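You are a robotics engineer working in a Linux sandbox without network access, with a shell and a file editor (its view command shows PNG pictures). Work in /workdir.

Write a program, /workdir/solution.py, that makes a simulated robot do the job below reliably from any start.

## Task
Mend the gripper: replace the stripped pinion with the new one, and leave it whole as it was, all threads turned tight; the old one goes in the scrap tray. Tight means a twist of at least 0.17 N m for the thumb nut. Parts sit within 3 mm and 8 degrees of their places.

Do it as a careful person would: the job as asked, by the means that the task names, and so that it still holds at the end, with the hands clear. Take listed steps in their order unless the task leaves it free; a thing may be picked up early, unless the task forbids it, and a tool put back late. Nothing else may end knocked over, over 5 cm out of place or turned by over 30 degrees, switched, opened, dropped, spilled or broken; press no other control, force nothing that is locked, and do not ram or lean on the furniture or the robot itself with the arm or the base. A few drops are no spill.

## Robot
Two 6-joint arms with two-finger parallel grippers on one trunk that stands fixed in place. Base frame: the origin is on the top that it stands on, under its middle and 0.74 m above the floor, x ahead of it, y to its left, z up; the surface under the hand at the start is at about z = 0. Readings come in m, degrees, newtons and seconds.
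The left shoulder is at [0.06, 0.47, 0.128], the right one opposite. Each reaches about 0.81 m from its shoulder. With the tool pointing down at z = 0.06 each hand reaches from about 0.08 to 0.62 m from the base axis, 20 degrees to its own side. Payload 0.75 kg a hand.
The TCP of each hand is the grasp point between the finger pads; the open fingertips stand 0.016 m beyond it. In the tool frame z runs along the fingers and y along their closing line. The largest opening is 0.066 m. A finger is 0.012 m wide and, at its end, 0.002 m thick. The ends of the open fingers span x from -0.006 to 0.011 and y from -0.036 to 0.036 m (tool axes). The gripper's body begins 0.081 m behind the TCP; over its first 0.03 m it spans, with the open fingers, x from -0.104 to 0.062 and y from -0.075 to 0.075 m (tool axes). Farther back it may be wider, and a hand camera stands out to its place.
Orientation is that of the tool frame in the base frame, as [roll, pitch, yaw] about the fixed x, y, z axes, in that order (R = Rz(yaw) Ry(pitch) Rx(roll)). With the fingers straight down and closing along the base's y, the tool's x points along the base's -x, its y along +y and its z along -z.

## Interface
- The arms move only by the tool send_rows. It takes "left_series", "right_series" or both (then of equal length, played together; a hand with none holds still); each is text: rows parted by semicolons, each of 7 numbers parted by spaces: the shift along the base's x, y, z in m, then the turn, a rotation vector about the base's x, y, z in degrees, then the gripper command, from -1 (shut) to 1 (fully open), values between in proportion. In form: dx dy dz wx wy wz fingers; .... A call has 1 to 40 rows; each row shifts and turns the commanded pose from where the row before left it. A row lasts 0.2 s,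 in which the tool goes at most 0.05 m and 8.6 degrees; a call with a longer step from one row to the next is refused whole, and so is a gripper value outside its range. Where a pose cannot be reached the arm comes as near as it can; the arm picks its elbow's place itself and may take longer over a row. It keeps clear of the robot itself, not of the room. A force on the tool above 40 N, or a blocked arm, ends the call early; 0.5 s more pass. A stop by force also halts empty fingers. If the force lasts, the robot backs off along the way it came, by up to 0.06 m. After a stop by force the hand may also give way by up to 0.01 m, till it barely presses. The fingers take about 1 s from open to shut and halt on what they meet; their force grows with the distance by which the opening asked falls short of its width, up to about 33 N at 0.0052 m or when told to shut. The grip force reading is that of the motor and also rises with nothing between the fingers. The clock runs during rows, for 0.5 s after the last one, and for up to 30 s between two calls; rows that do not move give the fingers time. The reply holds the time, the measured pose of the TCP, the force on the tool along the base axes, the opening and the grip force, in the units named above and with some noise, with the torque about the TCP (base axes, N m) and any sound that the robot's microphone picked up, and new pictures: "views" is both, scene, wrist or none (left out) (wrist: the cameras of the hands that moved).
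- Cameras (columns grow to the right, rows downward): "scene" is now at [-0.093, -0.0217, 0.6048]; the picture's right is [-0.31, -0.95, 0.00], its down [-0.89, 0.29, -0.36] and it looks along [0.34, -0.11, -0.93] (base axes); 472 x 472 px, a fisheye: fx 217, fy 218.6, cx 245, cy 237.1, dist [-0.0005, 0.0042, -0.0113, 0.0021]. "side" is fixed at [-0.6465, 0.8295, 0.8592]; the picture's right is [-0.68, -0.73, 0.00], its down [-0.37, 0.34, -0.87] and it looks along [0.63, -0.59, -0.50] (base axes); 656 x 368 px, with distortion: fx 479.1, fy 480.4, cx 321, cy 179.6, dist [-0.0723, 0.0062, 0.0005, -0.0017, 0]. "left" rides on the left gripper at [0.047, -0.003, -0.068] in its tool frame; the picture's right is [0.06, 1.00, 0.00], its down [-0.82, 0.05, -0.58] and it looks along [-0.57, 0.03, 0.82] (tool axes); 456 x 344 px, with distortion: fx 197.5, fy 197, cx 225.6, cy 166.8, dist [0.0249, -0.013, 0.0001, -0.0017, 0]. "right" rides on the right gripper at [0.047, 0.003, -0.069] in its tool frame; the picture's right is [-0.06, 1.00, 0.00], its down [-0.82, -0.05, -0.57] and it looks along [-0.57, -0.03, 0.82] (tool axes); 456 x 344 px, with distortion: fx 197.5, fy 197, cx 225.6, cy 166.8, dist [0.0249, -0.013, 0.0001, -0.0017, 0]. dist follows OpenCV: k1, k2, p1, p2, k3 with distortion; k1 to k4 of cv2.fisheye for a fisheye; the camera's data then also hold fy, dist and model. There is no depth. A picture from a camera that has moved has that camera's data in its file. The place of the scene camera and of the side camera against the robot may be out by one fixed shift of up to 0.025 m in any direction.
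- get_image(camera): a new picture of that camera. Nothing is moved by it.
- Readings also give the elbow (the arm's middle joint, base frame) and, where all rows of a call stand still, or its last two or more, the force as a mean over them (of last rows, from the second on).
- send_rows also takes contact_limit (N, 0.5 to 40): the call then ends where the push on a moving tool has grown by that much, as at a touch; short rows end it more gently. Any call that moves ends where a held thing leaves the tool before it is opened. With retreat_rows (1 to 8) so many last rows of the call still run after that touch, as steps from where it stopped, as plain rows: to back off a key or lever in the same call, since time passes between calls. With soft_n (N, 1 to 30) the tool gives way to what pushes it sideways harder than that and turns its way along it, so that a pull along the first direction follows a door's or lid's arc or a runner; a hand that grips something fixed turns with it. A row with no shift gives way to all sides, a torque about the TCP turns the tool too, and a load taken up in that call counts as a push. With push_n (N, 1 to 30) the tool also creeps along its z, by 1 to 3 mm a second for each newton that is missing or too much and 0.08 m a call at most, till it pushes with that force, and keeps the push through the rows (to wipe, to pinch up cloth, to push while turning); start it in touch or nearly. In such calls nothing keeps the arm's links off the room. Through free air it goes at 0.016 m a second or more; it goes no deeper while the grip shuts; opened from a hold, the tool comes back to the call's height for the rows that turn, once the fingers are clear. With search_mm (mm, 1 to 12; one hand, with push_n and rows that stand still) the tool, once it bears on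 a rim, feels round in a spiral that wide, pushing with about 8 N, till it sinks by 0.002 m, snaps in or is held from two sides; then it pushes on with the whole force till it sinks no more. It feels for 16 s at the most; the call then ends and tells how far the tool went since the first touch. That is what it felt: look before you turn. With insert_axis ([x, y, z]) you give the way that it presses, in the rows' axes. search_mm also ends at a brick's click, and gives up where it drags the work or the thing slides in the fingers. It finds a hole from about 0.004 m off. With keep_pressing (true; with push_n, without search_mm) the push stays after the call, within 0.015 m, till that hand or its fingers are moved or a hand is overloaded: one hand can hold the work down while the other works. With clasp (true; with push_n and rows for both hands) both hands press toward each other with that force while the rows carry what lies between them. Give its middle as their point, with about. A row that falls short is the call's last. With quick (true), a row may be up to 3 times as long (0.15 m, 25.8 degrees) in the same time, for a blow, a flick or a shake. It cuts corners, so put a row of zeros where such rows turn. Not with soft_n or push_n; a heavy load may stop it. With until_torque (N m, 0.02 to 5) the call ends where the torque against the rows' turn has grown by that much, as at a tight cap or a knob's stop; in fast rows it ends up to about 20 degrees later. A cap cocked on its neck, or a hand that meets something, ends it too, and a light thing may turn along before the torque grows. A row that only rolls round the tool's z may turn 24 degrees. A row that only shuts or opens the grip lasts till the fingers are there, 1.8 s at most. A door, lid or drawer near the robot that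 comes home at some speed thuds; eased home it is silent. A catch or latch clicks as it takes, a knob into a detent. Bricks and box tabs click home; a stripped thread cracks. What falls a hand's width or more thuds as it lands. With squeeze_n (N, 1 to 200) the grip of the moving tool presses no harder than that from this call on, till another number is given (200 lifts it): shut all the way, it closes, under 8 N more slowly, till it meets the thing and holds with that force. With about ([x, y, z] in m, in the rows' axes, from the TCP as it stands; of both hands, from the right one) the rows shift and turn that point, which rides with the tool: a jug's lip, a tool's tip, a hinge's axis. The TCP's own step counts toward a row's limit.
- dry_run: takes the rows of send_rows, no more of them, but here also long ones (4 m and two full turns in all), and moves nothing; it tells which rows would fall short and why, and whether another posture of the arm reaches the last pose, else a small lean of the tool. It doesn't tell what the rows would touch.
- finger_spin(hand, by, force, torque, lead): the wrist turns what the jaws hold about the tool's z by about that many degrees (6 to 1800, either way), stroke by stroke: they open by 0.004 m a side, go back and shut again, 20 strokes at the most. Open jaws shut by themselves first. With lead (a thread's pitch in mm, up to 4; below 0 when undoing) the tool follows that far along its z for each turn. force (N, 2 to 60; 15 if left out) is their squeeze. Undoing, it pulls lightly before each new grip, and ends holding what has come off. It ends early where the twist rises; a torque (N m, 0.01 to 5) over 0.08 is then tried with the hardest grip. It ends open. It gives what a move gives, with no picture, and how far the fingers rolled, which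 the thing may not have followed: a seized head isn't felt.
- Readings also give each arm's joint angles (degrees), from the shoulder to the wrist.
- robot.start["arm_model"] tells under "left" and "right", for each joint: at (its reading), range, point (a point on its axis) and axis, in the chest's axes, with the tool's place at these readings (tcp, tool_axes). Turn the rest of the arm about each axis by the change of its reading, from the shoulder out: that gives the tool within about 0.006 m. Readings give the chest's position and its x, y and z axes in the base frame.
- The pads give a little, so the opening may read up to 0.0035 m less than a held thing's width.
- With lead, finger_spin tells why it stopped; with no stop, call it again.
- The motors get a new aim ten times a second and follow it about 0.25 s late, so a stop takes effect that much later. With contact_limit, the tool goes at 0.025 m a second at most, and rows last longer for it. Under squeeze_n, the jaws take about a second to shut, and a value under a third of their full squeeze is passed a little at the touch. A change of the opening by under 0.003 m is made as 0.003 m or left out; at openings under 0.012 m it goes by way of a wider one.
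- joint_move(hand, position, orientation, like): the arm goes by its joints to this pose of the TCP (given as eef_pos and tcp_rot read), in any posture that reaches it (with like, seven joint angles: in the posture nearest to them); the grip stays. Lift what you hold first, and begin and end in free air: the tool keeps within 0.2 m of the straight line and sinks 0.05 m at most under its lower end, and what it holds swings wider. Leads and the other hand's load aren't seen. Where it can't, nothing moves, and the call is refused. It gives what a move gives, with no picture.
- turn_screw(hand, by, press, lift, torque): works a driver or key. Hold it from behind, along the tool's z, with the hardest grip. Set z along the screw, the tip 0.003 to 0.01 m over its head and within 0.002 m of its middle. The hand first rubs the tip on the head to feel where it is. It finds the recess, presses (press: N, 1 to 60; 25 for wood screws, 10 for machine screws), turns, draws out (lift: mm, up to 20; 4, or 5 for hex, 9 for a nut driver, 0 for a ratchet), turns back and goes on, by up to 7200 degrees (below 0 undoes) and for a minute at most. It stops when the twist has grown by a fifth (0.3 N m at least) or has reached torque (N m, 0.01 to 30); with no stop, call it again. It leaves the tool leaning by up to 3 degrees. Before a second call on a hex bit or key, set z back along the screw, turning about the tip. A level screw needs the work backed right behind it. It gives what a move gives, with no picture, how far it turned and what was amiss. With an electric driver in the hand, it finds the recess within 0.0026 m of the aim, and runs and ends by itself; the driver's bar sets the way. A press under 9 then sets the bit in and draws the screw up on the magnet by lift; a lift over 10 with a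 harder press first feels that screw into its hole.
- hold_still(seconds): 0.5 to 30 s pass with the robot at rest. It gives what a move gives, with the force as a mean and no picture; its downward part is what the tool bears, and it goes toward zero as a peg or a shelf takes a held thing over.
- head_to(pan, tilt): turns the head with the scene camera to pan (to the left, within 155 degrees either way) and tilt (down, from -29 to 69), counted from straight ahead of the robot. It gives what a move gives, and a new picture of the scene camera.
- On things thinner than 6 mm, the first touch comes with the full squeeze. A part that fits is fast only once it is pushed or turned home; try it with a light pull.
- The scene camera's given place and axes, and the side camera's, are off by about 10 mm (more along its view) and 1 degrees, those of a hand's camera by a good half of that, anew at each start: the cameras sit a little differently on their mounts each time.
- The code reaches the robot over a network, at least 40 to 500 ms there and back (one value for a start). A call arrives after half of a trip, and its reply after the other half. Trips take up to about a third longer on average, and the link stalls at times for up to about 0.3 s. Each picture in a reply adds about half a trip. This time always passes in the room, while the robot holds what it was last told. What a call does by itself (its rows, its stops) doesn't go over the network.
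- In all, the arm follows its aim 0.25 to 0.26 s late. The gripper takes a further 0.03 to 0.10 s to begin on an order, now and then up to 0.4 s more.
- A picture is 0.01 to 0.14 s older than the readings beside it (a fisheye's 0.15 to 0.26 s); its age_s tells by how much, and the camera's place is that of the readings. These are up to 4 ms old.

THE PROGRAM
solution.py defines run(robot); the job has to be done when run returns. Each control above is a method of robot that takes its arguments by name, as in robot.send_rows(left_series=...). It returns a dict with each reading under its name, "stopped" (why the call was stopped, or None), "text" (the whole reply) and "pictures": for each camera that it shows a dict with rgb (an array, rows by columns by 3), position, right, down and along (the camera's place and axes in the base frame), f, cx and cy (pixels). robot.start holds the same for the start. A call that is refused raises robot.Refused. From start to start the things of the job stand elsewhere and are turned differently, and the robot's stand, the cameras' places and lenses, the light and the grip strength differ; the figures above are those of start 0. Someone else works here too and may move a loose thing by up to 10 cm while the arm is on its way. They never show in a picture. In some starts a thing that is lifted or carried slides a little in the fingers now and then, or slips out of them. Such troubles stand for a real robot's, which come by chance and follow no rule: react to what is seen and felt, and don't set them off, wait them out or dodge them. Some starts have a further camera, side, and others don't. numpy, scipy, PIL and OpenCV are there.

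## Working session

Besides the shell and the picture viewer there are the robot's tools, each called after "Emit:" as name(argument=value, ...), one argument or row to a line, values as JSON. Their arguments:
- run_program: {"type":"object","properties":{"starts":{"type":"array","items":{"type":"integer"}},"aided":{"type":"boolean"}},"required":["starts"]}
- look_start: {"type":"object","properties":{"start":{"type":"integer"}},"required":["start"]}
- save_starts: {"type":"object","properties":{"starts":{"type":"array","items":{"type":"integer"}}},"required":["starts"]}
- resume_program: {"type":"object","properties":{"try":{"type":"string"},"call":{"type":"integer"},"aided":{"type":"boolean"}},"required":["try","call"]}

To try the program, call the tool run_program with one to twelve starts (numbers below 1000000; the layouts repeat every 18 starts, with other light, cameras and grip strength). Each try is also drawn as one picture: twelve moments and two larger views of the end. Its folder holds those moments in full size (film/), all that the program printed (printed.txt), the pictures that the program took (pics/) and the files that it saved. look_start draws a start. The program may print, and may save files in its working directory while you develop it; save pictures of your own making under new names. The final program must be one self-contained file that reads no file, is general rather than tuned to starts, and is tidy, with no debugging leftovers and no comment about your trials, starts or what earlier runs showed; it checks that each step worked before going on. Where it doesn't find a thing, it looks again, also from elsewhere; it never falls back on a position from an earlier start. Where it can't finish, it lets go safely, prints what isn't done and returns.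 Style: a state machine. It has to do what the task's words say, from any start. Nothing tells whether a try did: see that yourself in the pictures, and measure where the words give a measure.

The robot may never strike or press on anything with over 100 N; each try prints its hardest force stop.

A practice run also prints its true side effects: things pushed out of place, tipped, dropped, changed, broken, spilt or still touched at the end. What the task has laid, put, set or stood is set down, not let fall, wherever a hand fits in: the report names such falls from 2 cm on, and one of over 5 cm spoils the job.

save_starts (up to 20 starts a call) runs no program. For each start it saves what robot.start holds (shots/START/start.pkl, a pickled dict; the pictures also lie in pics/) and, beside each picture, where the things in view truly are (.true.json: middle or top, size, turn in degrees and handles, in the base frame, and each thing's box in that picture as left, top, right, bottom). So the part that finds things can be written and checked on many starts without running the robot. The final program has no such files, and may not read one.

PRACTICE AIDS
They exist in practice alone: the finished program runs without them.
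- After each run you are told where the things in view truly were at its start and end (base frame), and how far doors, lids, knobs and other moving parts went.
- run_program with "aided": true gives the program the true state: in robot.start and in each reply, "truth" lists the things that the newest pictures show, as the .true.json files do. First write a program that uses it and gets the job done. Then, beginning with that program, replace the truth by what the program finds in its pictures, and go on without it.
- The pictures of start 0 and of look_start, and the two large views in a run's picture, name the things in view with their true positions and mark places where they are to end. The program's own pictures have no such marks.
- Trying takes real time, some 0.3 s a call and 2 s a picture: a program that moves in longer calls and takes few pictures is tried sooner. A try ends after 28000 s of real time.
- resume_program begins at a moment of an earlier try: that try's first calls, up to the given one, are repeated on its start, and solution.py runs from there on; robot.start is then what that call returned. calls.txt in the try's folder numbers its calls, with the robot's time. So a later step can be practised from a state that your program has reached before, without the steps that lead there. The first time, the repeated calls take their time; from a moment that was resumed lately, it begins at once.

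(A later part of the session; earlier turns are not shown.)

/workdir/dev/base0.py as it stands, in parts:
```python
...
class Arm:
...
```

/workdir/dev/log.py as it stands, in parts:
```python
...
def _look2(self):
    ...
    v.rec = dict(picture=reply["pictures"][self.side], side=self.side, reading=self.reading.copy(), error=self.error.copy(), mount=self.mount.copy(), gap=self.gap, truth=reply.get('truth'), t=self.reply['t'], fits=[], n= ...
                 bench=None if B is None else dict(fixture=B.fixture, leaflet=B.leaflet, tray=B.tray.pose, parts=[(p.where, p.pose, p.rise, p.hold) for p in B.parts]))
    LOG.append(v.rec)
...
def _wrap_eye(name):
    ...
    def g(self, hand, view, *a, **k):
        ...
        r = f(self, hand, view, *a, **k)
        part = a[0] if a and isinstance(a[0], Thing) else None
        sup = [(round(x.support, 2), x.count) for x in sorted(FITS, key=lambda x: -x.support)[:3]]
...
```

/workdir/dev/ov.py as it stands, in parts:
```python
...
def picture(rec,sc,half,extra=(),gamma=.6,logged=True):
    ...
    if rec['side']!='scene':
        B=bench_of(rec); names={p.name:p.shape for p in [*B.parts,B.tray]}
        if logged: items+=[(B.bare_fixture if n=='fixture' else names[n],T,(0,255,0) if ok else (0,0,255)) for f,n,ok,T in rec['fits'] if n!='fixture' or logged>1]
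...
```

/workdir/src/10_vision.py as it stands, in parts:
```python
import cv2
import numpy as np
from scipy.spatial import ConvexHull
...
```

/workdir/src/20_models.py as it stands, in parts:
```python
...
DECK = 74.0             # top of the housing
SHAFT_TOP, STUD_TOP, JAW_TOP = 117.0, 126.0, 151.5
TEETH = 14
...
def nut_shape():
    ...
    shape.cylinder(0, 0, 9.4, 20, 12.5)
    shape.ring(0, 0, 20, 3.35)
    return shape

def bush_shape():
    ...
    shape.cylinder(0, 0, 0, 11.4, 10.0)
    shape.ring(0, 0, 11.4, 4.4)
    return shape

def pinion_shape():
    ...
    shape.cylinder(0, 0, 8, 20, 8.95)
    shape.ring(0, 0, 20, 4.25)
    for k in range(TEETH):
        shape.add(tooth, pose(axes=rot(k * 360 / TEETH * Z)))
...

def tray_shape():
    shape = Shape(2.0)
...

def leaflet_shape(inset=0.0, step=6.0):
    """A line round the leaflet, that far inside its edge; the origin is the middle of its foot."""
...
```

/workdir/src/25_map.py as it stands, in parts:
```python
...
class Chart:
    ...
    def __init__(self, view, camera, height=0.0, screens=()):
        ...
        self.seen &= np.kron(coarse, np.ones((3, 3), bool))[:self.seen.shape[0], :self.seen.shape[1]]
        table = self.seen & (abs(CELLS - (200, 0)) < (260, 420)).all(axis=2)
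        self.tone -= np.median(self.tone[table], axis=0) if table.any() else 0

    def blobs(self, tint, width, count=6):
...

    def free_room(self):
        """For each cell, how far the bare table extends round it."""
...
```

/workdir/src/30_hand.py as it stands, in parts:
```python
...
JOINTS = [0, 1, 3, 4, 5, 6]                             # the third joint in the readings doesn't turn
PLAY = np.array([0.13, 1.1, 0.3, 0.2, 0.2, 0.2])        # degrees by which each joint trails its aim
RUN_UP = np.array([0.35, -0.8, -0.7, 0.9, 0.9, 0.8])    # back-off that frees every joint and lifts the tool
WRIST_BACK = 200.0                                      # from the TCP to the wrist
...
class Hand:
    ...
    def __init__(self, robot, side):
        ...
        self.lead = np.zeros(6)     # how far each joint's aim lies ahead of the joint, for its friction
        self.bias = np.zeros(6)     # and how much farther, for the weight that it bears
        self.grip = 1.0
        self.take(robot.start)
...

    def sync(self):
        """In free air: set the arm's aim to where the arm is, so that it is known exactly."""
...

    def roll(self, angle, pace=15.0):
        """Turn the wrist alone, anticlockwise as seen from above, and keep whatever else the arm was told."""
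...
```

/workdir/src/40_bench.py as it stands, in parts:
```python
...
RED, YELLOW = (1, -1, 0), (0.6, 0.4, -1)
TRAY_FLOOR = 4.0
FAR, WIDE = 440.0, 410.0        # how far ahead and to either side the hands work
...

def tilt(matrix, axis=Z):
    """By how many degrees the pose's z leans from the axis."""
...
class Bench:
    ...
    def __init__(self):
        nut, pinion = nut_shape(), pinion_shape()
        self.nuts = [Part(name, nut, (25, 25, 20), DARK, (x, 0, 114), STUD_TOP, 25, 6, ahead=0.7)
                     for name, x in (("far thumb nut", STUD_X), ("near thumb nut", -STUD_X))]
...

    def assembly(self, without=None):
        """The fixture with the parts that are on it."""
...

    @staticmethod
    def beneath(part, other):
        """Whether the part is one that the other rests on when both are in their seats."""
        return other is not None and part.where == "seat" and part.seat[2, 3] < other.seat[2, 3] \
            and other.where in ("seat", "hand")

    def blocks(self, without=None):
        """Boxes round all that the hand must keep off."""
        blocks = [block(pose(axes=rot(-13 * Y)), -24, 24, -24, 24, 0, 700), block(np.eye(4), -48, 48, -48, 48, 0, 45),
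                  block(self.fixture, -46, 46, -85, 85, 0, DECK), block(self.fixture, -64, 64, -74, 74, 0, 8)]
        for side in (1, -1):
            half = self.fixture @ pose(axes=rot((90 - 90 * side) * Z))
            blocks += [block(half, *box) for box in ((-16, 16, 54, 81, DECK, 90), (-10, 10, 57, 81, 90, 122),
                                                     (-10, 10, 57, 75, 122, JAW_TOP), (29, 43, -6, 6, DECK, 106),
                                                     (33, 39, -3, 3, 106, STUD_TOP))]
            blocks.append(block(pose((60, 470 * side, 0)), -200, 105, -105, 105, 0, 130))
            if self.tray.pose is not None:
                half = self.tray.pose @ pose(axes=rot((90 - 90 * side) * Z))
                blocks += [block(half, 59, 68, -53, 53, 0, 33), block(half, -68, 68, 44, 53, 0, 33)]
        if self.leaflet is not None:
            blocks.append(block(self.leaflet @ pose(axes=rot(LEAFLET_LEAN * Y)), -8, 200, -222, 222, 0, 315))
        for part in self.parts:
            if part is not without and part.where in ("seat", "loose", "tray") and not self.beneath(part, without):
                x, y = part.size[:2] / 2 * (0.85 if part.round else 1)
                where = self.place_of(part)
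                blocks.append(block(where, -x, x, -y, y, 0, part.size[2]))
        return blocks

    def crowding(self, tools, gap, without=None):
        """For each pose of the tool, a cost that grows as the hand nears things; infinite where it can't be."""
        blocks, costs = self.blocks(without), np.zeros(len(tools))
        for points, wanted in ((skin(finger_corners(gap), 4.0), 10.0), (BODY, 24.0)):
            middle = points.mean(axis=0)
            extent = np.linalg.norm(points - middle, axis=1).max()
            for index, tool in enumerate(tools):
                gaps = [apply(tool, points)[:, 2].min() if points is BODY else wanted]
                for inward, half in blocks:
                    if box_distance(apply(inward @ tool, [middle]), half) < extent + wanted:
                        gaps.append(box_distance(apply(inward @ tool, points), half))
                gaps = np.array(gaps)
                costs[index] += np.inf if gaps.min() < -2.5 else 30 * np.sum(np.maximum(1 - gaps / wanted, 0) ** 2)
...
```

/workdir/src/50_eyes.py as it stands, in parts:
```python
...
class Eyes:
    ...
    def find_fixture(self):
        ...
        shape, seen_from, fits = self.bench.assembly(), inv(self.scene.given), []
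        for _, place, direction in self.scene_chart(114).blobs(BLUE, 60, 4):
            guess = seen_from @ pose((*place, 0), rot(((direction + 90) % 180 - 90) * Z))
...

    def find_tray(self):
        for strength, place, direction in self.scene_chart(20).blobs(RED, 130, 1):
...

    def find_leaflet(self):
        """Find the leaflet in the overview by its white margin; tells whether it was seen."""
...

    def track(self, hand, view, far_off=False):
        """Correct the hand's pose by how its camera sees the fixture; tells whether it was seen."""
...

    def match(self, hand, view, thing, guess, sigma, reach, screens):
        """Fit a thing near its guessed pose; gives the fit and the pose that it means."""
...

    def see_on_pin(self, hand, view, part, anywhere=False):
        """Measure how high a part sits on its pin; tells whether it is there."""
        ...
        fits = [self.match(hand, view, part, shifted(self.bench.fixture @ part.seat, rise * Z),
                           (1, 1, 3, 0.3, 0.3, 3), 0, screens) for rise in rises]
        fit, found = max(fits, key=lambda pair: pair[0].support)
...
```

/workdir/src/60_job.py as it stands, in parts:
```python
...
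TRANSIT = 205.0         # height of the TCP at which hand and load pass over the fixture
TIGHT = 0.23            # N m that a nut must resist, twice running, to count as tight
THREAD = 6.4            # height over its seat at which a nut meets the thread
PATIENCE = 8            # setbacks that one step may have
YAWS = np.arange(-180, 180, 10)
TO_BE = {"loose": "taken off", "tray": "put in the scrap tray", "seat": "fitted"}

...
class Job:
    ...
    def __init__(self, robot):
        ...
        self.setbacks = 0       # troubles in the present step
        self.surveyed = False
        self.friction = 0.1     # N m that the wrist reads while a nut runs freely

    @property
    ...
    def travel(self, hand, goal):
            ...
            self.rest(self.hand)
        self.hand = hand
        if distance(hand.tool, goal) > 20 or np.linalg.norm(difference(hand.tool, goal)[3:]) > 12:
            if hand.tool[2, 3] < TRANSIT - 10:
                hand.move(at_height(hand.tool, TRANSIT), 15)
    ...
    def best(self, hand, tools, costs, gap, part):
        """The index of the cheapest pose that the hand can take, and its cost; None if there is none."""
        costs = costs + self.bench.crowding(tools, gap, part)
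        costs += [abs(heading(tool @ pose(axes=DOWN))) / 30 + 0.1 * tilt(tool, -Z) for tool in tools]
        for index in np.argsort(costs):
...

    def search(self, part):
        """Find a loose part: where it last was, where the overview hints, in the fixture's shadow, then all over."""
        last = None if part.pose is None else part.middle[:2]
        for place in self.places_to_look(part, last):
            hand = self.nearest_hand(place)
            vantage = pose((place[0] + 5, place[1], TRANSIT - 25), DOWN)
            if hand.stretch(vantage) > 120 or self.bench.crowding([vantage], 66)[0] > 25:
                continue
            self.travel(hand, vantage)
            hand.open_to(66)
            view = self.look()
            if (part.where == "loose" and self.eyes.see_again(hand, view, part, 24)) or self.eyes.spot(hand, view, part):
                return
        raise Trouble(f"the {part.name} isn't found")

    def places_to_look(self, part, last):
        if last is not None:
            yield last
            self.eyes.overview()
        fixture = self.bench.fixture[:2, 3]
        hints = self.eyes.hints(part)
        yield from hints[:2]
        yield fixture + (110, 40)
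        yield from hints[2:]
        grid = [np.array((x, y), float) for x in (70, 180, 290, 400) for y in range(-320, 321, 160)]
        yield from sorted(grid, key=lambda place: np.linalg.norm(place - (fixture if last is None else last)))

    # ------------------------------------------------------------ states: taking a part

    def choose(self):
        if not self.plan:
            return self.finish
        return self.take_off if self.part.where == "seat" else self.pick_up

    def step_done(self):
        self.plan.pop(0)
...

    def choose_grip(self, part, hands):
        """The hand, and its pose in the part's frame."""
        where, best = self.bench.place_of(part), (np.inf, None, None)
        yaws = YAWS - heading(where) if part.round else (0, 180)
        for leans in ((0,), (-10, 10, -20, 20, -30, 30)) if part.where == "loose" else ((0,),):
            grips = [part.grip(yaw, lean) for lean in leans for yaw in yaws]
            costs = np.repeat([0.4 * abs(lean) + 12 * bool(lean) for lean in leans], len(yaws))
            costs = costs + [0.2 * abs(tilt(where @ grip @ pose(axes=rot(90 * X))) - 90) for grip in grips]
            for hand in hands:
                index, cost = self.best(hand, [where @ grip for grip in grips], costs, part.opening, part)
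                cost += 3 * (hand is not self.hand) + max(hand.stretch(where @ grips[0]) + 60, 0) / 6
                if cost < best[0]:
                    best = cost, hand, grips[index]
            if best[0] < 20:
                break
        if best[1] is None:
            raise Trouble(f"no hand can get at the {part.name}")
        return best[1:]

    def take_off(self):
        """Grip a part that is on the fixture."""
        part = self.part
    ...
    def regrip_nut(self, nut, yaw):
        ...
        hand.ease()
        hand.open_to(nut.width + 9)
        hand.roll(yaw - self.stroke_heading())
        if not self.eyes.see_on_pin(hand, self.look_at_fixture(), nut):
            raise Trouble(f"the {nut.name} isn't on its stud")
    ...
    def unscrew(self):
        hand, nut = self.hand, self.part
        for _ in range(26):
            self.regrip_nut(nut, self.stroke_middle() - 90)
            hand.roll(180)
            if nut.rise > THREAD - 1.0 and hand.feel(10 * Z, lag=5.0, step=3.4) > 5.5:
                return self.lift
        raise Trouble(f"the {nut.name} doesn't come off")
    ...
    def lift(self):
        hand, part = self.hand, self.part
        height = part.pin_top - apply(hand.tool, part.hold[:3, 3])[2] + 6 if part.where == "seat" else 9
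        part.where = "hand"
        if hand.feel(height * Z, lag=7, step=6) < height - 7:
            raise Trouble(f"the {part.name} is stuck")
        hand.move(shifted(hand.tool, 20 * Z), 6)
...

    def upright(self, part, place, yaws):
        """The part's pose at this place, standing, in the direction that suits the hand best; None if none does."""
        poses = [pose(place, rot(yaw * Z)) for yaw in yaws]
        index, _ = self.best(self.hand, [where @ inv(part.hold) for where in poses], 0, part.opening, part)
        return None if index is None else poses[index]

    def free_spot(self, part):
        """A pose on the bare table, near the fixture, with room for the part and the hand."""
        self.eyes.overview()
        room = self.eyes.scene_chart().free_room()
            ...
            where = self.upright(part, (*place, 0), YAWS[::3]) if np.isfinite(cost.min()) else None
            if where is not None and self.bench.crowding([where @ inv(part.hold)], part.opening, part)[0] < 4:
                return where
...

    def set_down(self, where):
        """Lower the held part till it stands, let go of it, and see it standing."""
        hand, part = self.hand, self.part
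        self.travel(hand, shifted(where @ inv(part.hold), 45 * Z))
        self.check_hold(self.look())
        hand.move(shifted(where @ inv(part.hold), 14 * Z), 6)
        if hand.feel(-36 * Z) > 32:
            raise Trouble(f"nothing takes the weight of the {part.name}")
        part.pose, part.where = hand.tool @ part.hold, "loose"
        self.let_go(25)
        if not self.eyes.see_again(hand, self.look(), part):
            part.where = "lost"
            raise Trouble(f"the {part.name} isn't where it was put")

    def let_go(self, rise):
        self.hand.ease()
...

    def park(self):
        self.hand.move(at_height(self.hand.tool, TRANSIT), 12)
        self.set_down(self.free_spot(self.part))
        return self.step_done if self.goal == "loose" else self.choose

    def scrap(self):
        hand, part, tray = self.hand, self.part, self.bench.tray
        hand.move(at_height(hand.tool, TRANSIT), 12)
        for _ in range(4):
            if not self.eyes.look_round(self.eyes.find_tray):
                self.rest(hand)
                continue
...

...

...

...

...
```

View /tmp/m.png

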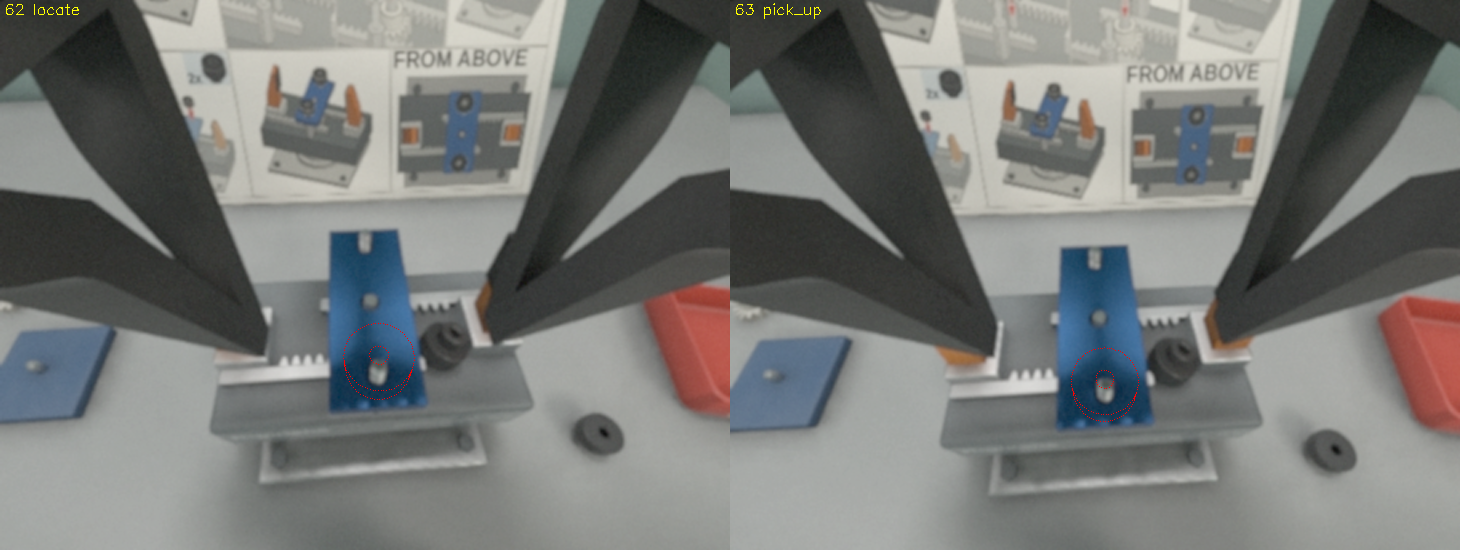

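```bash
cd /workdir; cp -r src dev/src017; python3 - <<'E'
import re
p='src/30_hand.py'; s=open(p).read()
def rep(a,b,cnt=1):
    global s
    assert s.count(a)>=1,a
    s=s.replace(a,b,cnt)
rep('''PLAY = np.array([0.13, 1.1, 0.3, 0.2, 0.2, 0.2])        # degrees by which each joint trails its aim
''','''PLAY = np.array([0.13, 0.15, 0.42, 0.2, 0.2, 0.2])      # degrees by which each joint trails its aim, for its friction
SAG = np.array([0, 0, -0.38, 0, 0, 0])                  # and for the weight that it bears
PLAY_PER_MM = np.array([0, 0.002, 0, 0, 0, 0])          # the shoulder's share of both grows with the arm's reach
SAG_PER_MM = np.array([0, -0.0028, 0, 0, 0, 0])
MOST_BIAS = np.array([0.4, 0.6, 0.5, 3.0, 3.0, 0.5])    # how much more may be learnt from the misses
''')
rep('''        self.bias = np.zeros(6)     # and how much farther, for the weight that it bears
''','''        self.bias = np.zeros(6)     # and how much farther, as learnt from the last moves
''')
a=s.index('    def sync(self):'); b=s.index('    def roll(self')
s=s[:a]+'''    def reach(self, joints):
        """How far out from the shoulder the TCP is."""
        return np.linalg.norm((self.forward(joints)[0][:3, 3] - self.shoulder)[:2])

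    @property
    def slack(self):
        """How far the tool may lag behind in free air."""
        return max(4.0, self.reach(self.joints) / 65)

    def aim_for(self, joints):
        """The pose that the arm must be told in order to stand at these joint angles."""
        return self.forward(joints + SAG + SAG_PER_MM * self.reach(joints) + self.lead + self.bias)[0]

    def heed(self, reply, aim):
        self.take(reply)
        self.aim = aim
        if self.stopped:
            self.aim, self.lead, self.bias = self.reading, np.zeros(6), np.zeros(6)
            raise Trouble(f"the {self.side} arm was stopped: {self.stopped}")

    def sync(self):
        """Tell the arm outright to stay where it is, so that no error in its aim builds up over the rows."""
        self.lead = np.zeros(6)
        aim = self.aim_for(self.joints)
        angles = Rotation.from_matrix(aim[:3, :3]).as_euler("xyz", degrees=True)
        with contextlib.suppress(self.robot.Refused):
            self.heed(self.robot.joint_move(hand=self.side, position=(aim[:3, 3] / 1000).tolist(),
                                            orientation=angles.tolist(),
                                            like=self.reply[self.side + "_joint angles"]), aim)

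    def send(self, steps):
        """Rows of shifts (mm) and turns."""
        text = "; ".join(" ".join(f"{v:.6f}" for v in (*(step[:3] / 1000), *step[3:], self.grip)) for step in steps)
        aim = self.aim
        for step in steps:
            aim = pose(aim[:3, 3] + step[:3], rot(step[3:]) @ aim[:3, :3])
        self.heed(self.robot.send_rows(**{self.side + "_series": text}), aim)
        if "out of reach" in self.reply["text"]:
            self.aim = self.reading
            self.sync()

    def follow(self, path, free=True, start=None):
        """Go through these joint angles with the aims leading by the joints' play.

        In free air the lead is let go at the end, lest the arm creep on, and half the miss is kept for the next move.
        """
        steps, joints, aim = [], self.joints if start is None else start, self.aim
        for index, then in enumerate([*path, path[-1], path[-1], path[-1]]):
            play = PLAY + PLAY_PER_MM * self.reach(then)
            self.lead = np.clip(self.lead + 10 * (then - joints), -play, play)
            if free and index == len(path) + 2:
                self.lead = 0.2 * self.lead
            joints, before, aim = then, aim, self.aim_for(then)
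            step = difference(before, aim)
            count = 1 + int(max(np.linalg.norm(step[:3]) / 48, np.linalg.norm(step[3:]) / 8.4))
            steps += [step / count] * count
        for batch in np.array_split(steps, 1 + (len(steps) - 1) // 40):
            self.send(batch)
        if free:
            self.bias = np.clip(self.bias + 0.5 * (path[-1] - self.joints), -MOST_BIAS, MOST_BIAS)

    def move(self, target, pace=22.0):
        """Go straight to the pose through free air, by pace mm a row."""
        legs = 1 + int(np.linalg.norm(difference(self.tool, target)[:3]) / 130)
        for leg in np.array_split(self.path_to(target, pace), legs):
            self.follow(leg)

    def feel(self, rise, step=3.0):
        """Raise or lower the tool by small steps, unless something holds it back; tells how far it got."""
        begin, joints = self.tool, self.joints
        count, gone = int(np.ceil(abs(rise) / step)), 0.0
        for share in np.arange(1, count + 1) / count:
            before, joints = joints, self.solve(self.as_read(shifted(begin, share * rise * Z)), joints)
            self.follow([(before + joints) / 2, joints], free=False, start=before)
            gone = np.sign(rise) * (self.tool[2, 3] - begin[2, 3])
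            if share * abs(rise) - gone > self.slack + step - 3:
                break
        return gone

    def pull(self, rise):
        """Draw the tool up; tells whether it came."""
        return self.feel(rise, 6.0) > rise - self.slack - 3

    def ease(self):
        """Stop pressing and twisting."""
        self.lead = np.zeros(6)
        self.follow([self.joints], free=False)

    def settle(self, target, within=0.7, point=TIP * Z, tries=8):
        """Bring a point of the tool exactly to its place, by short run-ups from the same side."""
        for attempt in range(tries):
            miss = apply(target, point) - apply(self.tool, point)
            errors = np.hypot(*miss[:2]) / within, abs(miss[2]) / max(2 * within, 1.6)
            if max(*errors, np.linalg.norm(turn_of(target @ inv(self.tool))) / 1.2) < 1 + 0.1 * attempt:
                return
            goal = self.solve(self.as_read(target), self.joints)
            sway = self.forward(goal)[1][:3]
            back = RUN_UP * (1, 1, 1, -np.sign(sway[:, 0] @ sway[:, 3]), 1, 1)
            self.follow([goal + share * back for share in (1, 1, 0.8, 0.6, 0.4, 0.2, 0)])

'''+s[b:]
open(p,'w').write(s)

p='src/10_vision.py'; s=open(p).read()
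rep('import cv2\n','import contextlib\n\nimport cv2\n')
open(p,'w').write(s)

p='src/20_models.py'; s=open(p).read()
a=s.index('def tray_shape'); b=s.index('def leaflet_shape'); s=s[:a]+s[b:]
rep('''    shape.ring(0, 0, 20, 3.35)
''','''    for z in (0, 20):
        shape.ring(0, 0, z, 3.35)
''')
rep('''    shape.ring(0, 0, 11.4, 4.4)
''','''    for z in (0, 11.4):
        shape.ring(0, 0, z, 4.4)
''')
rep('''    shape.ring(0, 0, 20, 4.25)
''','''    for z in (0, 20):
        shape.ring(0, 0, z, 4.25)
''')
open(p,'w').write(s)

p='src/25_map.py'; s=open(p).read()
rep('''        table = self.seen & (abs(CELLS - (200, 0)) < (260, 420)).all(axis=2)
        self.tone -= np.median(self.tone[table], axis=0) if table.any() else 0
''','''        table = self.seen & (abs(CELLS - (200, 0)) < (260, 420)).all(axis=2) & (np.ptp(self.tone, axis=2) < 0.4)
        self.grey = np.median(self.tone[table], axis=0) if table.any() else np.full(3, 5.0)
        self.tone -= self.grey
''')
rep('''    def free_room(self):''','''    def rectangle(self, tint, size):
        """Where a rectangle of that size covers most of the tint: the share of it that has the tint, and its pose."""
        dark = self.tone.mean(axis=2) < -0.7
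        votes = self.seen * np.where(self.tone @ np.array(tint, float) > 0.4, 1, np.where(dark, 0, -1))
        offsets = np.stack(np.meshgrid(*[CELL * np.arange(-38, 39)] * 2, indexing="ij"), axis=-1)
        best = 0.0, None
        for yaw in range(0, 180, 5):
            cover = blur((abs(offsets @ rot(yaw * Z)[:2, :2]) < np.array(size) / 2).all(axis=2), 4.0)
            shares = cv2.filter2D(votes.astype(np.float32), -1, cover / cover.sum())
            if shares.max() > best[0]:
                best = shares.max(), pose((*CELLS[np.unravel_index(shares.argmax(), shares.shape)], 0), rot(yaw * Z))
        return best

    def free_room(self):''')
open(p,'w').write(s)
E
sed -n 1,5p dev/lv.py; grep -n "def " dev/lv.py
```

```text
import sys,pickle,glob,numpy as np,cv2
def load(run): return pickle.load(open(glob.glob(f'/workdir/runs/{run}*')[0]+'/log.pkl','rb'))
def grid(ims,cols,out='/tmp/m.png'):
    h=max(i.shape[0] for i in ims); w=max(i.shape[1] for i in ims); rows=(len(ims)+cols-1)//cols
    M=np.zeros((rows*h,cols*w,3),np.uint8)
2:def load(run): return pickle.load(open(glob.glob(f'/workdir/runs/{run}*')[0]+'/log.pkl','rb'))
3:def grid(ims,cols,out='/tmp/m.png'):
8:def show(rec,sc,crop=None,gamma=0.7):
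```

```bash
cd /workdir; python3 - <<'E'
def rep(a,b,cnt=1):
    global s
    assert s.count(a)>=1,a
    s=s.replace(a,b,cnt)
p='src/40_bench.py'; s=open(p).read()
a=s.index('TRAY_FLOOR = 4.0'); b=s.index('def tilt(')
s=s[:a]+'''TRAY_SIZE, TRAY_FLOOR = (130.0, 100.0), 4.0
FAR, WIDE = 440.0, 410.0        # how far ahead and to either side the hands work
LEAN = 40.0                     # how far a hand may lean next to the table
YAWS = np.arange(-180, 180, 10)


class Part:
    """A part of the gripper: how it looks, how it is held, how it goes on its pin, and where it is."""

    def __init__(self, name, shape, size, tint, seat, pin_top, neck, tips, waist,
                 ahead=2.0, spins=24, steepest=180, proof=0.7):
        self.name, self.shape, self.size, self.tint = name, shape, np.array(size, float), tint
        self.seat, self.pin_top = pose(seat), pin_top
        self.neck, self.tips = neck, tips   # width and fingertip height of the grip from above
        self.waist = waist                  # height of its widest band, by which it is taken when it has tipped over
        self.ahead = ahead                  # where it lies along the tool's x
        self.spins = spins                  # in how many evenly spaced directions it may go on
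        self.steepest = steepest            # beyond this tilt it looks no different
        self.proof = proof                  # the share of its edges that a search must find
        self.round = size[0] == size[1]
        self.where = "seat"                 # or "loose", "hand", "tray", "lost"
        self.rise = 0.0                     # how far above its seat it sits on the pin
        self.pose = None                    # where it was last seen loose
        self.hold = None                    # its pose in the tool's frame
        self.width = neck                   # across the faces that the fingers take

    @property
    def middle(self):
        return apply(self.pose, self.size[2] / 2 * Z)

    @property
    def opening(self):
        return self.width + 14

    @property
    def on_pin(self):
        return shifted(self.seat, self.rise * Z)

    def lowest(self, where):
        return apply(where, self.shape.rows[:, :3])[:, 2].min()

    def resting(self, place, axes):
        """Its pose when it is turned so, with its middle over the place and its lowest point at that height."""
        where = pose(place, axes) @ pose(-self.size[2] / 2 * Z)
        return shifted(where, (place[2] - self.lowest(where)) * Z)

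    def grip(self, yaw, lean=0.0):
        """The tool's pose on the part, in the part's frame."""
        height = self.waist if abs(lean) > LEAN else self.tips + 4 + 6 * abs(np.sin(np.radians(lean)))
        return pose(height * Z, rot(yaw * Z) @ rot(lean * Y) @ DOWN) @ pose((-self.ahead, 0, 4 - TIP))

    def grips(self, where, leans):
        """Tool poses that take it as it lies, with the fingertips clear of the ground, and what speaks against each."""
        yaws = YAWS + np.degrees(np.arctan2(where[2, 1], where[2, 0])) if self.round else (0, 180)
        ground, tips = self.lowest(where) + 0.9, np.vstack(finger_corners(self.opening)[::2])
        for yaw, lean in itertools.product(yaws, leans):
            tool = where @ self.grip(yaw, lean)
            raised = max(ground - apply(tool, tips)[:, 2].min(), 0)
            if tilt(tool, -Z) < LEAN + 5 and raised < 6:
                roll = np.degrees(np.arcsin(abs(tool[2, 1])))
                yield shifted(tool, raised * Z), 12 * bool(lean) + 0.4 * abs(lean) + 0.2 * roll + 0.8 * raised


'''+s[b:]
a=s.index('        self.nuts = ['); b=s.index('    def assembly(')
s=s[:a]+'''        self.nuts = [Part(name, nut, (25, 25, 20), DARK, (x, 0, PLATE_TOP), STUD_TOP, 25, 6, 14.7, ahead=0.7)
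                     for name, x in (("far thumb nut", STUD_X), ("near thumb nut", -STUD_X))]
        self.plate = Part("bridge plate", plate_shape(), (98, 39.8, 8), BLUE, (0, 0, 106), STUD_TOP, 39.8, 1, 4,
                          ahead=3.0, spins=1, steepest=30)
        self.bush = Part("bush", bush_shape(), (20, 20, 11.4), YELLOW, (0, 0, 94), SHAFT_TOP, 20, 1.5, 5.7, steepest=90)
        self.old, self.new = (Part(name, pinion, (32, 32, 20), tint, (0, 0, DECK), SHAFT_TOP, 17.9, 10, 4,
                                   spins=TEETH, proof=proof)
                              for name, tint, proof in (("stripped pinion", YELLOW, 0.4), ("new pinion", WHITE, 0.55)))
        self.new.where = "lost"
        self.parts = [*self.nuts, self.plate, self.bush, self.old, self.new]
        self.bare_fixture = fixture_shape()
        self.fixture = self.leaflet = self.tray = None

'''+s[b:]
rep('''            blocks.append(block(pose((60, 470 * side, 0)), -200, 105, -105, 105, 0, 130))
            if self.tray.pose is not None:
                half = self.tray.pose @ pose(axes=rot((90 - 90 * side) * Z))
''','''            if without is not None and without.where == "loose":
                blocks.append(block(half, -24, -13, -28, 80, DECK, 81))
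            blocks.append(block(pose((60, 470 * side, 0)), -200, 105, -105, 105, 0, 130))
            if self.tray is not None:
                half = self.tray @ pose(axes=rot((90 - 90 * side) * Z))
''')
open(p,'w').write(s)

p='src/10_vision.py'; s=open(p).read()
rep('import contextlib\n','import contextlib\nimport itertools\n')
open(p,'w').write(s)
p='src/20_models.py'; s=open(p).read()
rep('SHAFT_TOP, STUD_TOP, JAW_TOP = 117.0, 126.0, 151.5','PLATE_TOP, SHAFT_TOP, STUD_TOP, JAW_TOP = 114.0, 117.0, 126.0, 151.5')
open(p,'w').write(s)

p='src/50_eyes.py'; s=open(p).read()
rep('self.scene_chart(114)','self.scene_chart(PLATE_TOP)')
a=s.index('    def find_tray'); b=s.index('    def find_leaflet')
s=s[:a]+'''    def find_tray(self, hand=None, view=None):
        """Find the scrap tray by its colour, in the overview or in a hand's picture; tells whether it was seen."""
        chart = self.hand_chart(hand, view, 24) if hand else self.scene_chart(20)
        share, where = chart.rectangle(RED, TRAY_SIZE)
        if share > 0.45:
            self.bench.tray = where
        return share > 0.45

'''+s[b:]
rep('''    def track(self''','''    def hand_chart(self, hand, view, height):
        return Chart(view, hand.camera, height, self.hand_screens(hand) + self.fixture_screen(hand.camera, 2.5))

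    def track(self''')
a=s.index('    def match('); b=s.index('    def see_on_pin')
s=s[:a]+'''    @staticmethod
    def match(hand, view, part, guess, sigma, screens, slide=0, reaches=(5, 3, 2, 1.5, 1.5)):
        """Fit a part near its guessed pose; gives the fit and the pose that it means."""
        seen_from = inv(hand.camera)
        frame = seen_from @ pose(apply(guess, part.size[2] / 2 * Z))
        start = slide_shape(view, part.shape, seen_from @ guess, screens, slide) if slide else None
        fit = fit_shape(view, part.shape, seen_from @ guess, frame, sigma, screens, reaches, start)
        return fit, hand.camera @ fit.pose

    def see_again(self, hand, view, part, slide=12):
        """Look for a loose part close to where it was; tells whether it is there."""
        screens = self.hand_screens(hand) + self.fixture_screen(hand.camera, 1.5)
        fit, found = self.match(hand, view, part, part.pose, (3, 3, 8, 12, 12, 4), screens, slide)
        seen = fit.support > 0.75 * part.proof and fit.count > 40
        if seen:
            part.pose = found
        return seen

    def spot(self, hand, view, part):
        """Look for a loose part anywhere in the picture, however it lies; tells whether it is there."""
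        screens = self.hand_screens(hand) + self.fixture_screen(hand.camera, 1.5)
        sigma, fits = (8, 8, 10, 12, 12, 3), []
        for place, direction in self.patches(hand, view, part):
            rough = [self.match(hand, view, part, guess, sigma, screens, 6, (4, 2))
                     for guess in self.ways_to_lie(part, place, direction)]
            for _, guess in sorted(rough, key=lambda pair: -pair[0].support * (pair[0].count > 30))[:6]:
                fits += [self.match(hand, view, part, guess @ pose(axes=rot(spin * Z)), sigma, screens)
                         for spin in ((0, 9, -9) if part.spins == TEETH else (0,))]
        fit, found = max(fits, key=lambda pair: pair[0].support * (pair[0].count > 50), default=(Fit(None), None))
        seen = fit.support > part.proof and fit.count > 50
        if seen:
            part.pose, part.where = found, "loose"
        return seen

    def patches(self, hand, view, part):
        """Patches of the part's colour, on the table or on the fixture: the point of the ground and the direction."""
        on_fixture = abs((CELLS - self.bench.fixture[:2, 3]) @ self.bench.fixture[:2, :2])
        for ground, extent in ((0, (np.inf, np.inf)), (DECK + 2, (48, 86)), (PLATE_TOP, (52, 34))):
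            chart = self.bare_table(self.hand_chart(hand, view, ground + part.size[2] / 2))
            chart.seen &= (on_fixture < extent).all(axis=2)
            for _, place, direction in chart.blobs(part.tint, part.size[1] + 14, 4):
                if np.linalg.norm(place - hand.camera[:2, 3]) < 260 and not self.taken(place, part):
                    yield (*place, ground), direction

    @staticmethod
    def ways_to_lie(part, place, direction):
        if not part.round and part.pose is not None:
            direction += 180 * round((heading(part.pose) - direction) / 180)
        for angle in range(0, part.steepest + 1, 30):
            for lean in circle(0, 0, 0, angle, 1 + round(11 * np.sin(np.radians(angle)))):
                yield part.resting(place, rot(lean) @ rot(direction * Z))

'''+s[b:]
rep('(1, 1, 3, 0.3, 0.3, 3), 0, screens)','(1, 1, 3, 0.3, 0.3, 3), screens)')
open(p,'w').write(s)

p='src/60_job.py'; s=open(p).read()
rep('''TIGHT = 0.23 ''','''TIGHT = 0.25 ''')
rep('''YAWS = np.arange(-180, 180, 10)\n''','')
rep('''        self.hand = hand
        if distance(hand.tool, goal) > 20''','''        self.hand = hand
        hand.sync()
        if distance(hand.tool, goal) > 20''')
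rep('''        costs = costs + self.bench.crowding(tools, gap, part)
''','''        costs = costs + self.bench.crowding(tools, gap, part) + 2 * self.setbacks * self.chance.random(len(tools))
''')
rep('''        self.surveyed = False
''','''        self.surveyed = False
        self.chance = np.random.default_rng(0)      # varies the grips after a setback
''')
a=s.index('    def search('); b=s.index('    def places_to_look')
s=s[:a]+'''    def search(self, part):
        """Find a loose part: where it last was, where the overview hints, on and behind the fixture, then all over."""
        for place in self.places_to_look(part):
            view = self.look_down(place, TRANSIT - 25)
            if view is None:
                continue
            if part.where == "loose" and self.eyes.see_again(self.hand, view, part, 24):
                return
            part.where = "lost"
            if self.eyes.spot(self.hand, view, part):
                part.where = "lost"
                view = self.look_down(part.middle[:2], part.middle[2] + 55)
                if view is not None and self.eyes.spot(self.hand, view, part):
                    return
        raise Trouble(f"the {part.name} isn't found")

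    def look_down(self, place, height):
        """A picture from over the place, from that height or as near as there is room; None if there is none."""
        hand = self.nearest_hand(place)
        heights = np.arange(height, max(height, TRANSIT) + 1, 20)
        vantages = [pose((*place, z), rot(yaw * Z) @ DOWN) @ pose(-5 * X) for z in heights for yaw in (0, 45, -45)]
        costs = self.bench.crowding(vantages, 66) + np.arange(len(vantages))
        if costs.min() > 40 or hand.stretch(vantages[0]) > 120:
            return None
        self.travel(hand, at_height(vantages[costs.argmin()], TRANSIT - 25))
        hand.open_to(66)
        self.travel(hand, vantages[costs.argmin()])
        return self.look()

'''+s[b:]
rep('''    def places_to_look(self, part, last):
        if last is not None:''','''    def places_to_look(self, part):
        last = None if part.pose is None else part.middle[:2]
        if last is not None:''')
rep('''        yield fixture + (110, 40)
''','''        yield from fixture + np.array([(110, 40), (0, -45), (0, 45)])
''')
rep('''        if not self.plan:
            return self.finish
''','''        if not self.plan:
            return self.finish
        if self.setbacks > PATIENCE:
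            return self.give_up
''')
a=s.index('    def choose_grip'); b=s.index('    def take_off')
s=s[:a]+'''    def choose_grip(self, part, hands):
        """The hand, and its pose in the part's frame: as straight along the part's axis as there is room for."""
        where, best = self.bench.place_of(part), (np.inf, None, None)
        part.width = part.size[1] if tilt(where) > 2 * LEAN else part.neck
        for leans in ([0], YAWS)[:1 + (part.where == "loose")]:
            grips = list(part.grips(where, leans))
            for hand in hands if grips else ():
                tools, costs = zip(*grips)
                strain = [max(hand.stretch(tool) + 60, 0) / 6 + 3 * (hand is not self.hand) for tool in tools]
                index, cost = self.best(hand, tools, np.add(costs, strain), part.opening, part)
                if cost < best[0]:
                    best = cost, hand, inv(where) @ tools[index]
            if best[0] < 25:
                break
        _, hand, grip = best
        if hand is None:
            raise Trouble(f"no hand can get at the {part.name}")
        part.width = part.size[1] if tilt(grip, -Z) > LEAN + 1 else part.neck
        return hand, grip

'''+s[b:]
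rep('''        hand.open_to(nut.width + 9)
''','''        hand.open_to(nut.width + 9)
        hand.sync()
''')
rep('''        for _ in range(26):
            self.regrip_nut(nut, self.stroke_middle() - 90)
            hand.roll(180)
            if nut.rise > THREAD - 1.0 and hand.feel(10 * Z, lag=5.0, step=3.4) > 5.5:
''','''        for stroke in range(26):
            self.regrip_nut(nut, self.stroke_middle() - 90)
            hand.roll(180)
            if (nut.rise > THREAD - 2.5 or stroke > 11) and hand.feel(hand.slack + 6, 4) > 4.5:
''')
rep('''        height = part.pin_top - apply(hand.tool, part.hold[:3, 3])[2] + 6 if part.where == "seat" else 9
        part.where = "hand"
        if hand.feel(height * Z, lag=7, step=6) < height - 7:
''','''        on_pin = part.pin_top - apply(hand.tool, part.hold[:3, 3])[2] if part.where == "seat" else 0
        part.where = "hand"
        if not hand.pull(max(on_pin, 0) + 10):
''')
a=s.index('    def upright'); b=s.index('    def free_spot')
s=s[:a]+'''    def upright(self, part, place, yaws):
        """The held part's pose at this place: as upright as the hand can lean, and turned as suits the hand best."""
        fingers = part.hold[2, :3]
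        rest = rot(max(tilt(part.hold, -Z) - LEAN, 0) * unit(np.cross(fingers, -Z)))
        poses = [part.resting(place, rot(yaw * Z) @ rest) for yaw in yaws]
        index, _ = self.best(self.hand, [where @ inv(part.hold) for where in poses], 0, part.opening, part)
        return None if index is None else poses[index]

'''+s[b:]
rep('part.opening, part)[0] < 4:','part.opening, part)[0] < 6:')
a=s.index('    def set_down'); b=s.index('    def let_go')
s=s[:a]+'''    def set_down(self, where):
        """Lower the held part till it rests on something, let go of it, and see how it lies."""
        hand, part = self.hand, self.part
        self.travel(hand, shifted(where @ inv(part.hold), 45 * Z))
        self.check_hold(self.look())
        hand.move(shifted(where @ inv(part.hold), 14 * Z), 6)
        if hand.feel(-42) > 39 - hand.slack:
            raise Trouble(f"nothing takes the weight of the {part.name}")
        part.pose, part.where = hand.tool @ part.hold, "loose"
        self.let_go(25)
        if tilt(where) > 3 or not self.eyes.see_again(hand, self.look(), part):
            part.where = "lost"
            self.search(part)

'''+s[b:]
a=s.index('    def park'); b=s.index('    def fit(')
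s=s[:a]+'''    def park(self):
        self.hand.move(at_height(self.hand.tool, TRANSIT), 12)
        self.set_down(self.free_spot(self.part))
        self.setbacks += 1
        return self.step_done if self.goal == "loose" else self.choose

    def scrap(self):
        hand, part, bench = self.hand, self.part, self.bench
        hand.move(at_height(hand.tool, TRANSIT), 12)
        if not self.eyes.look_round(self.eyes.find_tray):
            self.rest(hand)
            if not self.eyes.look_round(self.eyes.find_tray):
                raise Trouble("the scrap tray isn't seen")
        where = self.upright(part, apply(bench.tray, TRAY_FLOOR * Z), YAWS)
        if where is None:
            raise Trouble("the hand can't get into the scrap tray")
        over, aimed_at = shifted(where @ inv(part.hold), 90 * Z), bench.tray
        self.travel(hand, over)
        if not self.eyes.find_tray(hand, self.look()) or distance(aimed_at, bench.tray) > 30:
            raise Trouble("the scrap tray isn't where it was")
        self.set_down(shifted(where, (bench.tray - aimed_at)[:3, 3]))
        self.travel(hand, over)
        if not self.eyes.find_tray(hand, self.look()):
            raise Trouble("the scrap tray isn't seen")
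        if (abs(apply(inv(bench.tray), part.middle)) > (*(np.array(TRAY_SIZE) / 2 - 12), 28)).any():
            raise Trouble(f"the {part.name} isn't in the scrap tray")
        part.where = "tray"
        return self.step_done

'''+s[b:]
rep('at_height(seat, part.pin_top + 3)','at_height(seat, part.pin_top + 4)')
rep('hand.feel((part.pin_top + 5 - seat[2, 3] - part.rise) * Z, lag=7, step=6)','hand.pull(part.pin_top + 8 - seat[2, 3] - part.rise)')
rep('hand.feel((part.seat[2, 3] + rise - 8 - (hand.tool @ part.hold)[2, 3]) * Z)','hand.feel(part.seat[2, 3] + rise - hand.slack - 4 - (hand.tool @ part.hold)[2, 3])')
rep('hand.feel(-1.5 * Z)','hand.feel(-1.5)')
a=s.index('    def tighten'); b=s.index('    # ------------------------------------------------------------ states: setbacks')
s=s[:a]+'''    def tighten(self):
        """Turn the nut on by small steps and feel the twist after each, till it is tight or the fingers slip on it."""
        hand, nut, before = self.hand, self.part, 0.0
        for _ in range(9):
            self.regrip_nut(nut, self.stroke_middle() + 45)
            turned, twist, borne = 0, 0.0, 0.0
            while turned < 90 and borne < TIGHT and hand.gap > nut.width - 4.5:
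                step = 3 if twist > 0.06 else 6
                hand.roll(-step)
                turned, last, twist = turned + step, twist, hand.twist() - self.friction
                borne = max(borne, min(last, twist))
            if borne >= TIGHT or min(borne, before) > 0.8 * TIGHT:
                return self.release
            before = borne
        raise Trouble(f"the {nut.name} doesn't get tight")

'''+s[b:]
rep('hand.feel(24 * Z, lag=7, step=6) < 17 and on_pin','not hand.pull(24) and on_pin')
open(p,'w').write(s)
E
sed -i 's/B\.tray\.pose/B.tray/g' dev/log.py dev/ov.py; sed -i 's/\[\*B.parts,B.tray\]/B.parts/; s/in rec\[.fits.\] if n!=.fixture. or logged>1\]/in rec["fits"] if n in names or (n=="fixture" and logged>1)]/' dev/ov.py; sed -i 's/isinstance(a\[0\], Thing)/isinstance(a[0], Part)/' dev/log.py; dev/build.sh dev/log.py
cat > dev/t1.py <<'E'
exec(open('/workdir/dev/ov.py').read().split("if __name__")[0])
import time
for run in ['017_start100','017_start103','017_start106','017_start111','017_start101','017_start104']:
    L=load(run); B=None
    for r in L:
        if r['side']!='scene': B=bench_of(r); rr=r
        if r['tag']!='scrap': continue
        E=Eyes(None,B); t=time.time()
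        if r['side']=='scene':
            E.scene=View(r['picture']); E.scene_shift=r['shift']; c=E.scene_chart(20)
        else: c=E.hand_chart(FakeHand(r),View(r['picture']),24)
        share,w=c.rectangle(RED,TRAY_SIZE)
        tr=[t for t in (r.get('truth') or []) if t['name']=='scrap tray']
        print(run[-3:],r['n'],r['side'],'%.2f'%share,w[:2,3],'%.0f'%heading(w),[(t.get('centre') or t.get('top'),t['yaw']) for t in tr],'%.1fs'%(time.time()-t))
E
OPENBLAS_NUM_THREADS=1 python3 dev/t1.py
```

```text
100 62 scene 0.97 [ 190. -275.] 105 [] 0.3s
100 63 right 0.70 [ 182.5 -272.5] 105 [([0.185, -0.271, 0.004], -78.0), ([0.185, -0.271, 0.016], -78.0)] 0.2s
100 64 scene 0.92 [ 187.5 -272.5] 105 [] 0.3s
100 65 right 0.71 [ 185.  -272.5] 105 [([0.185, -0.271, 0.004], -78.0), ([0.185, -0.271, 0.016], -78.0)] 0.2s
100 66 scene 0.92 [ 190.  -272.5] 105 [] 0.3s
100 67 right 0.71 [ 185.  -272.5] 105 [([0.185, -0.271, 0.004], -78.0), ([0.185, -0.271, 0.016], -78.0)] 0.2s
100 68 scene 0.92 [ 190.  -272.5] 105 [] 0.2s
100 69 right 0.71 [ 185. -270.] 105 [([0.185, -0.271, 0.004], -78.0), ([0.185, -0.271, 0.016], -78.0)] 0.2s
100 71 scene 0.97 [ 190. -275.] 105 [] 0.3s
100 72 right 0.69 [ 182.5 -272.5] 105 [([0.185, -0.271, 0.004], -78.0), ([0.185, -0.271, 0.016], -78.0)] 0.2s
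100 73 right 0.61 [ 182.5 -275. ] 100 [([0.185, -0.271, 0.004], -78.0), ([0.185, -0.271, 0.016], -78.0)] 0.2s
100 74 right 0.65 [ 182.5 -275. ] 95 [([0.185, -0.27, 0.004], -78.0), ([0.185, -0.27, 0.016], -78.0)] 0.2s
103 62 scene 0.96 [ 107.5 -245. ] 90 [] 0.3s
103 63 right 0.78 [ 100. -245.] 90 [([0.104, -0.241, 0.004], -93.0), ([0.104, -0.241, 0.016], -93.0)] 0.2s
103 64 scene 0.90 [ 107.5 -245. ] 90 [] 0.3s
103 65 right 0.77 [  97.5 -245. ] 90 [([0.104, -0.241, 0.004], -93.0), ([0.104, -0.241, 0.016], -93.0)] 0.2s
103 66 scene 0.88 [ 107.5 -245. ] 90 [] 0.3s
103 67 right 0.77 [  97.5 -245. ] 90 [([0.104, -0.241, 0.004], -93.0), ([0.104, -0.241, 0.016], -93.0)] 0.2s
103 68 scene 0.88 [ 107.5 -245. ] 90 [] 0.2s
103 69 right 0.77 [  97.5 -247.5] 90 [([0.104, -0.241, 0.004], -93.0), ([0.104, -0.241, 0.016], -93.0)] 0.2s
103 71 scene 0.96 [ 107.5 -245. ] 90 [] 0.2s
103 72 right 0.77 [ 100. -245.] 90 [([0.104, -0.241, 0.004], -93.0), ([0.104, -0.241, 0.016], -93.0)] 0.2s
103 73 right 0.63 [  92.5 -245. ] 90 [([0.104, -0.241, 0.004], -93.0), ([0.104, -0.241, 0.016], -93.0)] 0.2s
103 74 right 0.65 [ 100.  -242.5] 90 [([0.104, -0.24, 0.004], -93.0), ([0.104, -0.24, 0.016], -93.0)] 0.2s
106 63 scene 0.96 [ 187.5 -247.5] 85 [] 0.3s
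106 64 right 0.68 [ 175.  -242.5] 90 [([0.175, -0.232, 0.004], -98.0), ([0.175, -0.232, 0.016], -98.0)] 0.2s
106 65 scene 0.94 [ 187.5 -245. ] 80 [] 0.3s
106 66 right 0.66 [ 177.5 -242.5] 80 [([0.175, -0.232, 0.004], -98.0), ([0.175, -0.232, 0.016], -98.0)] 0.2s
106 67 scene 0.93 [ 187.5 -245. ] 80 [] 0.3s
106 68 right 0.66 [ 177.5 -245. ] 80 [([0.175, -0.232, 0.004], -98.0), ([0.175, -0.232, 0.016], -98.0)] 0.2s
106 69 scene 0.93 [ 187.5 -245. ] 80 [] 0.3s
106 70 right 0.66 [ 177.5 -245. ] 80 [([0.175, -0.232, 0.004], -98.0), ([0.175, -0.232, 0.016], -98.0)] 0.2s
106 72 scene 0.96 [ 187.5 -247.5] 85 [] 0.3s
106 73 right 0.65 [ 177.5 -242.5] 80 [([0.175, -0.232, 0.004], -98.0), ([0.175, -0.232, 0.016], -98.0)] 0.2s
106 74 right 0.54 [ 180. -245.] 80 [([0.175, -0.232, 0.004], -98.0), ([0.175, -0.232, 0.016], -98.0)] 0.2s
106 75 right 0.59 [ 182.5 -242.5] 80 [([0.176, -0.232, 0.004], -98.0), ([0.176, -0.232, 0.016], -98.0)] 0.2s
111 63 scene 0.97 [ 305.  -327.5] 80 [] 0.2s
111 64 right 0.76 [ 297.5 -322.5] 85 [([0.3, -0.323, 0.004], -98.0), ([0.3, -0.323, 0.016], -98.0)] 0.2s
111 65 scene 0.97 [ 305.  -327.5] 80 [] 0.2s
111 66 right 0.76 [ 297.5 -322.5] 85 [([0.3, -0.323, 0.004], -98.0), ([0.3, -0.323, 0.016], -98.0)] 0.2s
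111 67 scene 0.97 [ 305.  -327.5] 80 [] 0.3s
111 68 right 0.76 [ 297.5 -322.5] 85 [([0.3, -0.323, 0.004], -98.0), ([0.3, -0.323, 0.016], -98.0)] 0.2s
111 69 scene 0.97 [ 305.  -327.5] 80 [] 0.3s
111 70 right 0.76 [ 297.5 -320. ] 85 [([0.3, -0.323, 0.004], -98.0), ([0.3, -0.323, 0.016], -98.0)] 0.2s
111 72 scene 0.97 [ 305.  -327.5] 80 [] 0.3s
111 73 right 0.75 [ 297.5 -322.5] 80 [([0.3, -0.323, 0.004], -98.0), ([0.3, -0.323, 0.016], -98.0)] 0.2s
111 74 scene 0.97 [ 305.  -327.5] 80 [] 0.3s
111 75 right 0.75 [ 297.5 -322.5] 80 [([0.3, -0.323, 0.004], -98.0), ([0.3, -0.323, 0.016], -98.0)] 0.2s
111 76 scene 0.97 [ 305.  -327.5] 80 [] 0.3s
111 77 right 0.75 [ 297.5 -322.5] 80 [([0.3, -0.323, 0.004], -98.0), ([0.3, -0.323, 0.016], -98.0)] 0.2s
111 78 scene 0.97 [ 305.  -327.5] 80 [] 0.3s
111 79 right 0.75 [ 297.5 -322.5] 85 [([0.3, -0.323, 0.004], -98.0), ([0.3, -0.323, 0.016], -98.0)] 0.2s
111 80 right 0.62 [ 297.5 -322.5] 80 [([0.3, -0.323, 0.004], -98.0), ([0.3, -0.323, 0.016], -98.0)] 0.2s
111 81 right 0.69 [ 297.5 -325. ] 75 [([0.3, -0.323, 0.004], -98.0), ([0.3, -0.323, 0.016], -98.0)] 0.2s
101 68 scene 0.95 [  70.  -257.5] 120 [] 0.3s
101 69 right 0.59 [  67.5 -257.5] 120 [([0.075, -0.263, 0.004], -59.0), ([0.075, -0.263, 0.016], -59.0)] 0.2s
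101 70 right 0.53 [  67.5 -255. ] 120 [([0.075, -0.263, 0.004], -59.0), ([0.075, -0.263, 0.016], -59.0)] 0.2s
101 71 right 0.60 [  67.5 -255. ] 125 [([0.075, -0.262, 0.004], -59.0), ([0.075, -0.262, 0.016], -59.0)] 0.2s
104 62 scene 0.94 [  60.  -277.5] 95 [] 0.3s
104 63 right 0.62 [  52.5 -275. ] 95 [([0.048, -0.27, 0.004], -86.0), ([0.048, -0.27, 0.016], -86.0)] 0.3s
104 64 right 0.60 [  52.5 -275. ] 95 [([0.048, -0.27, 0.004], -86.0), ([0.048, -0.27, 0.016], -86.0)] 0.2s
104 65 right 0.64 [  55. -275.] 100 [([0.048, -0.27, 0.004], -86.0), ([0.048, -0.27, 0.016], -86.0)] 0.2s
```

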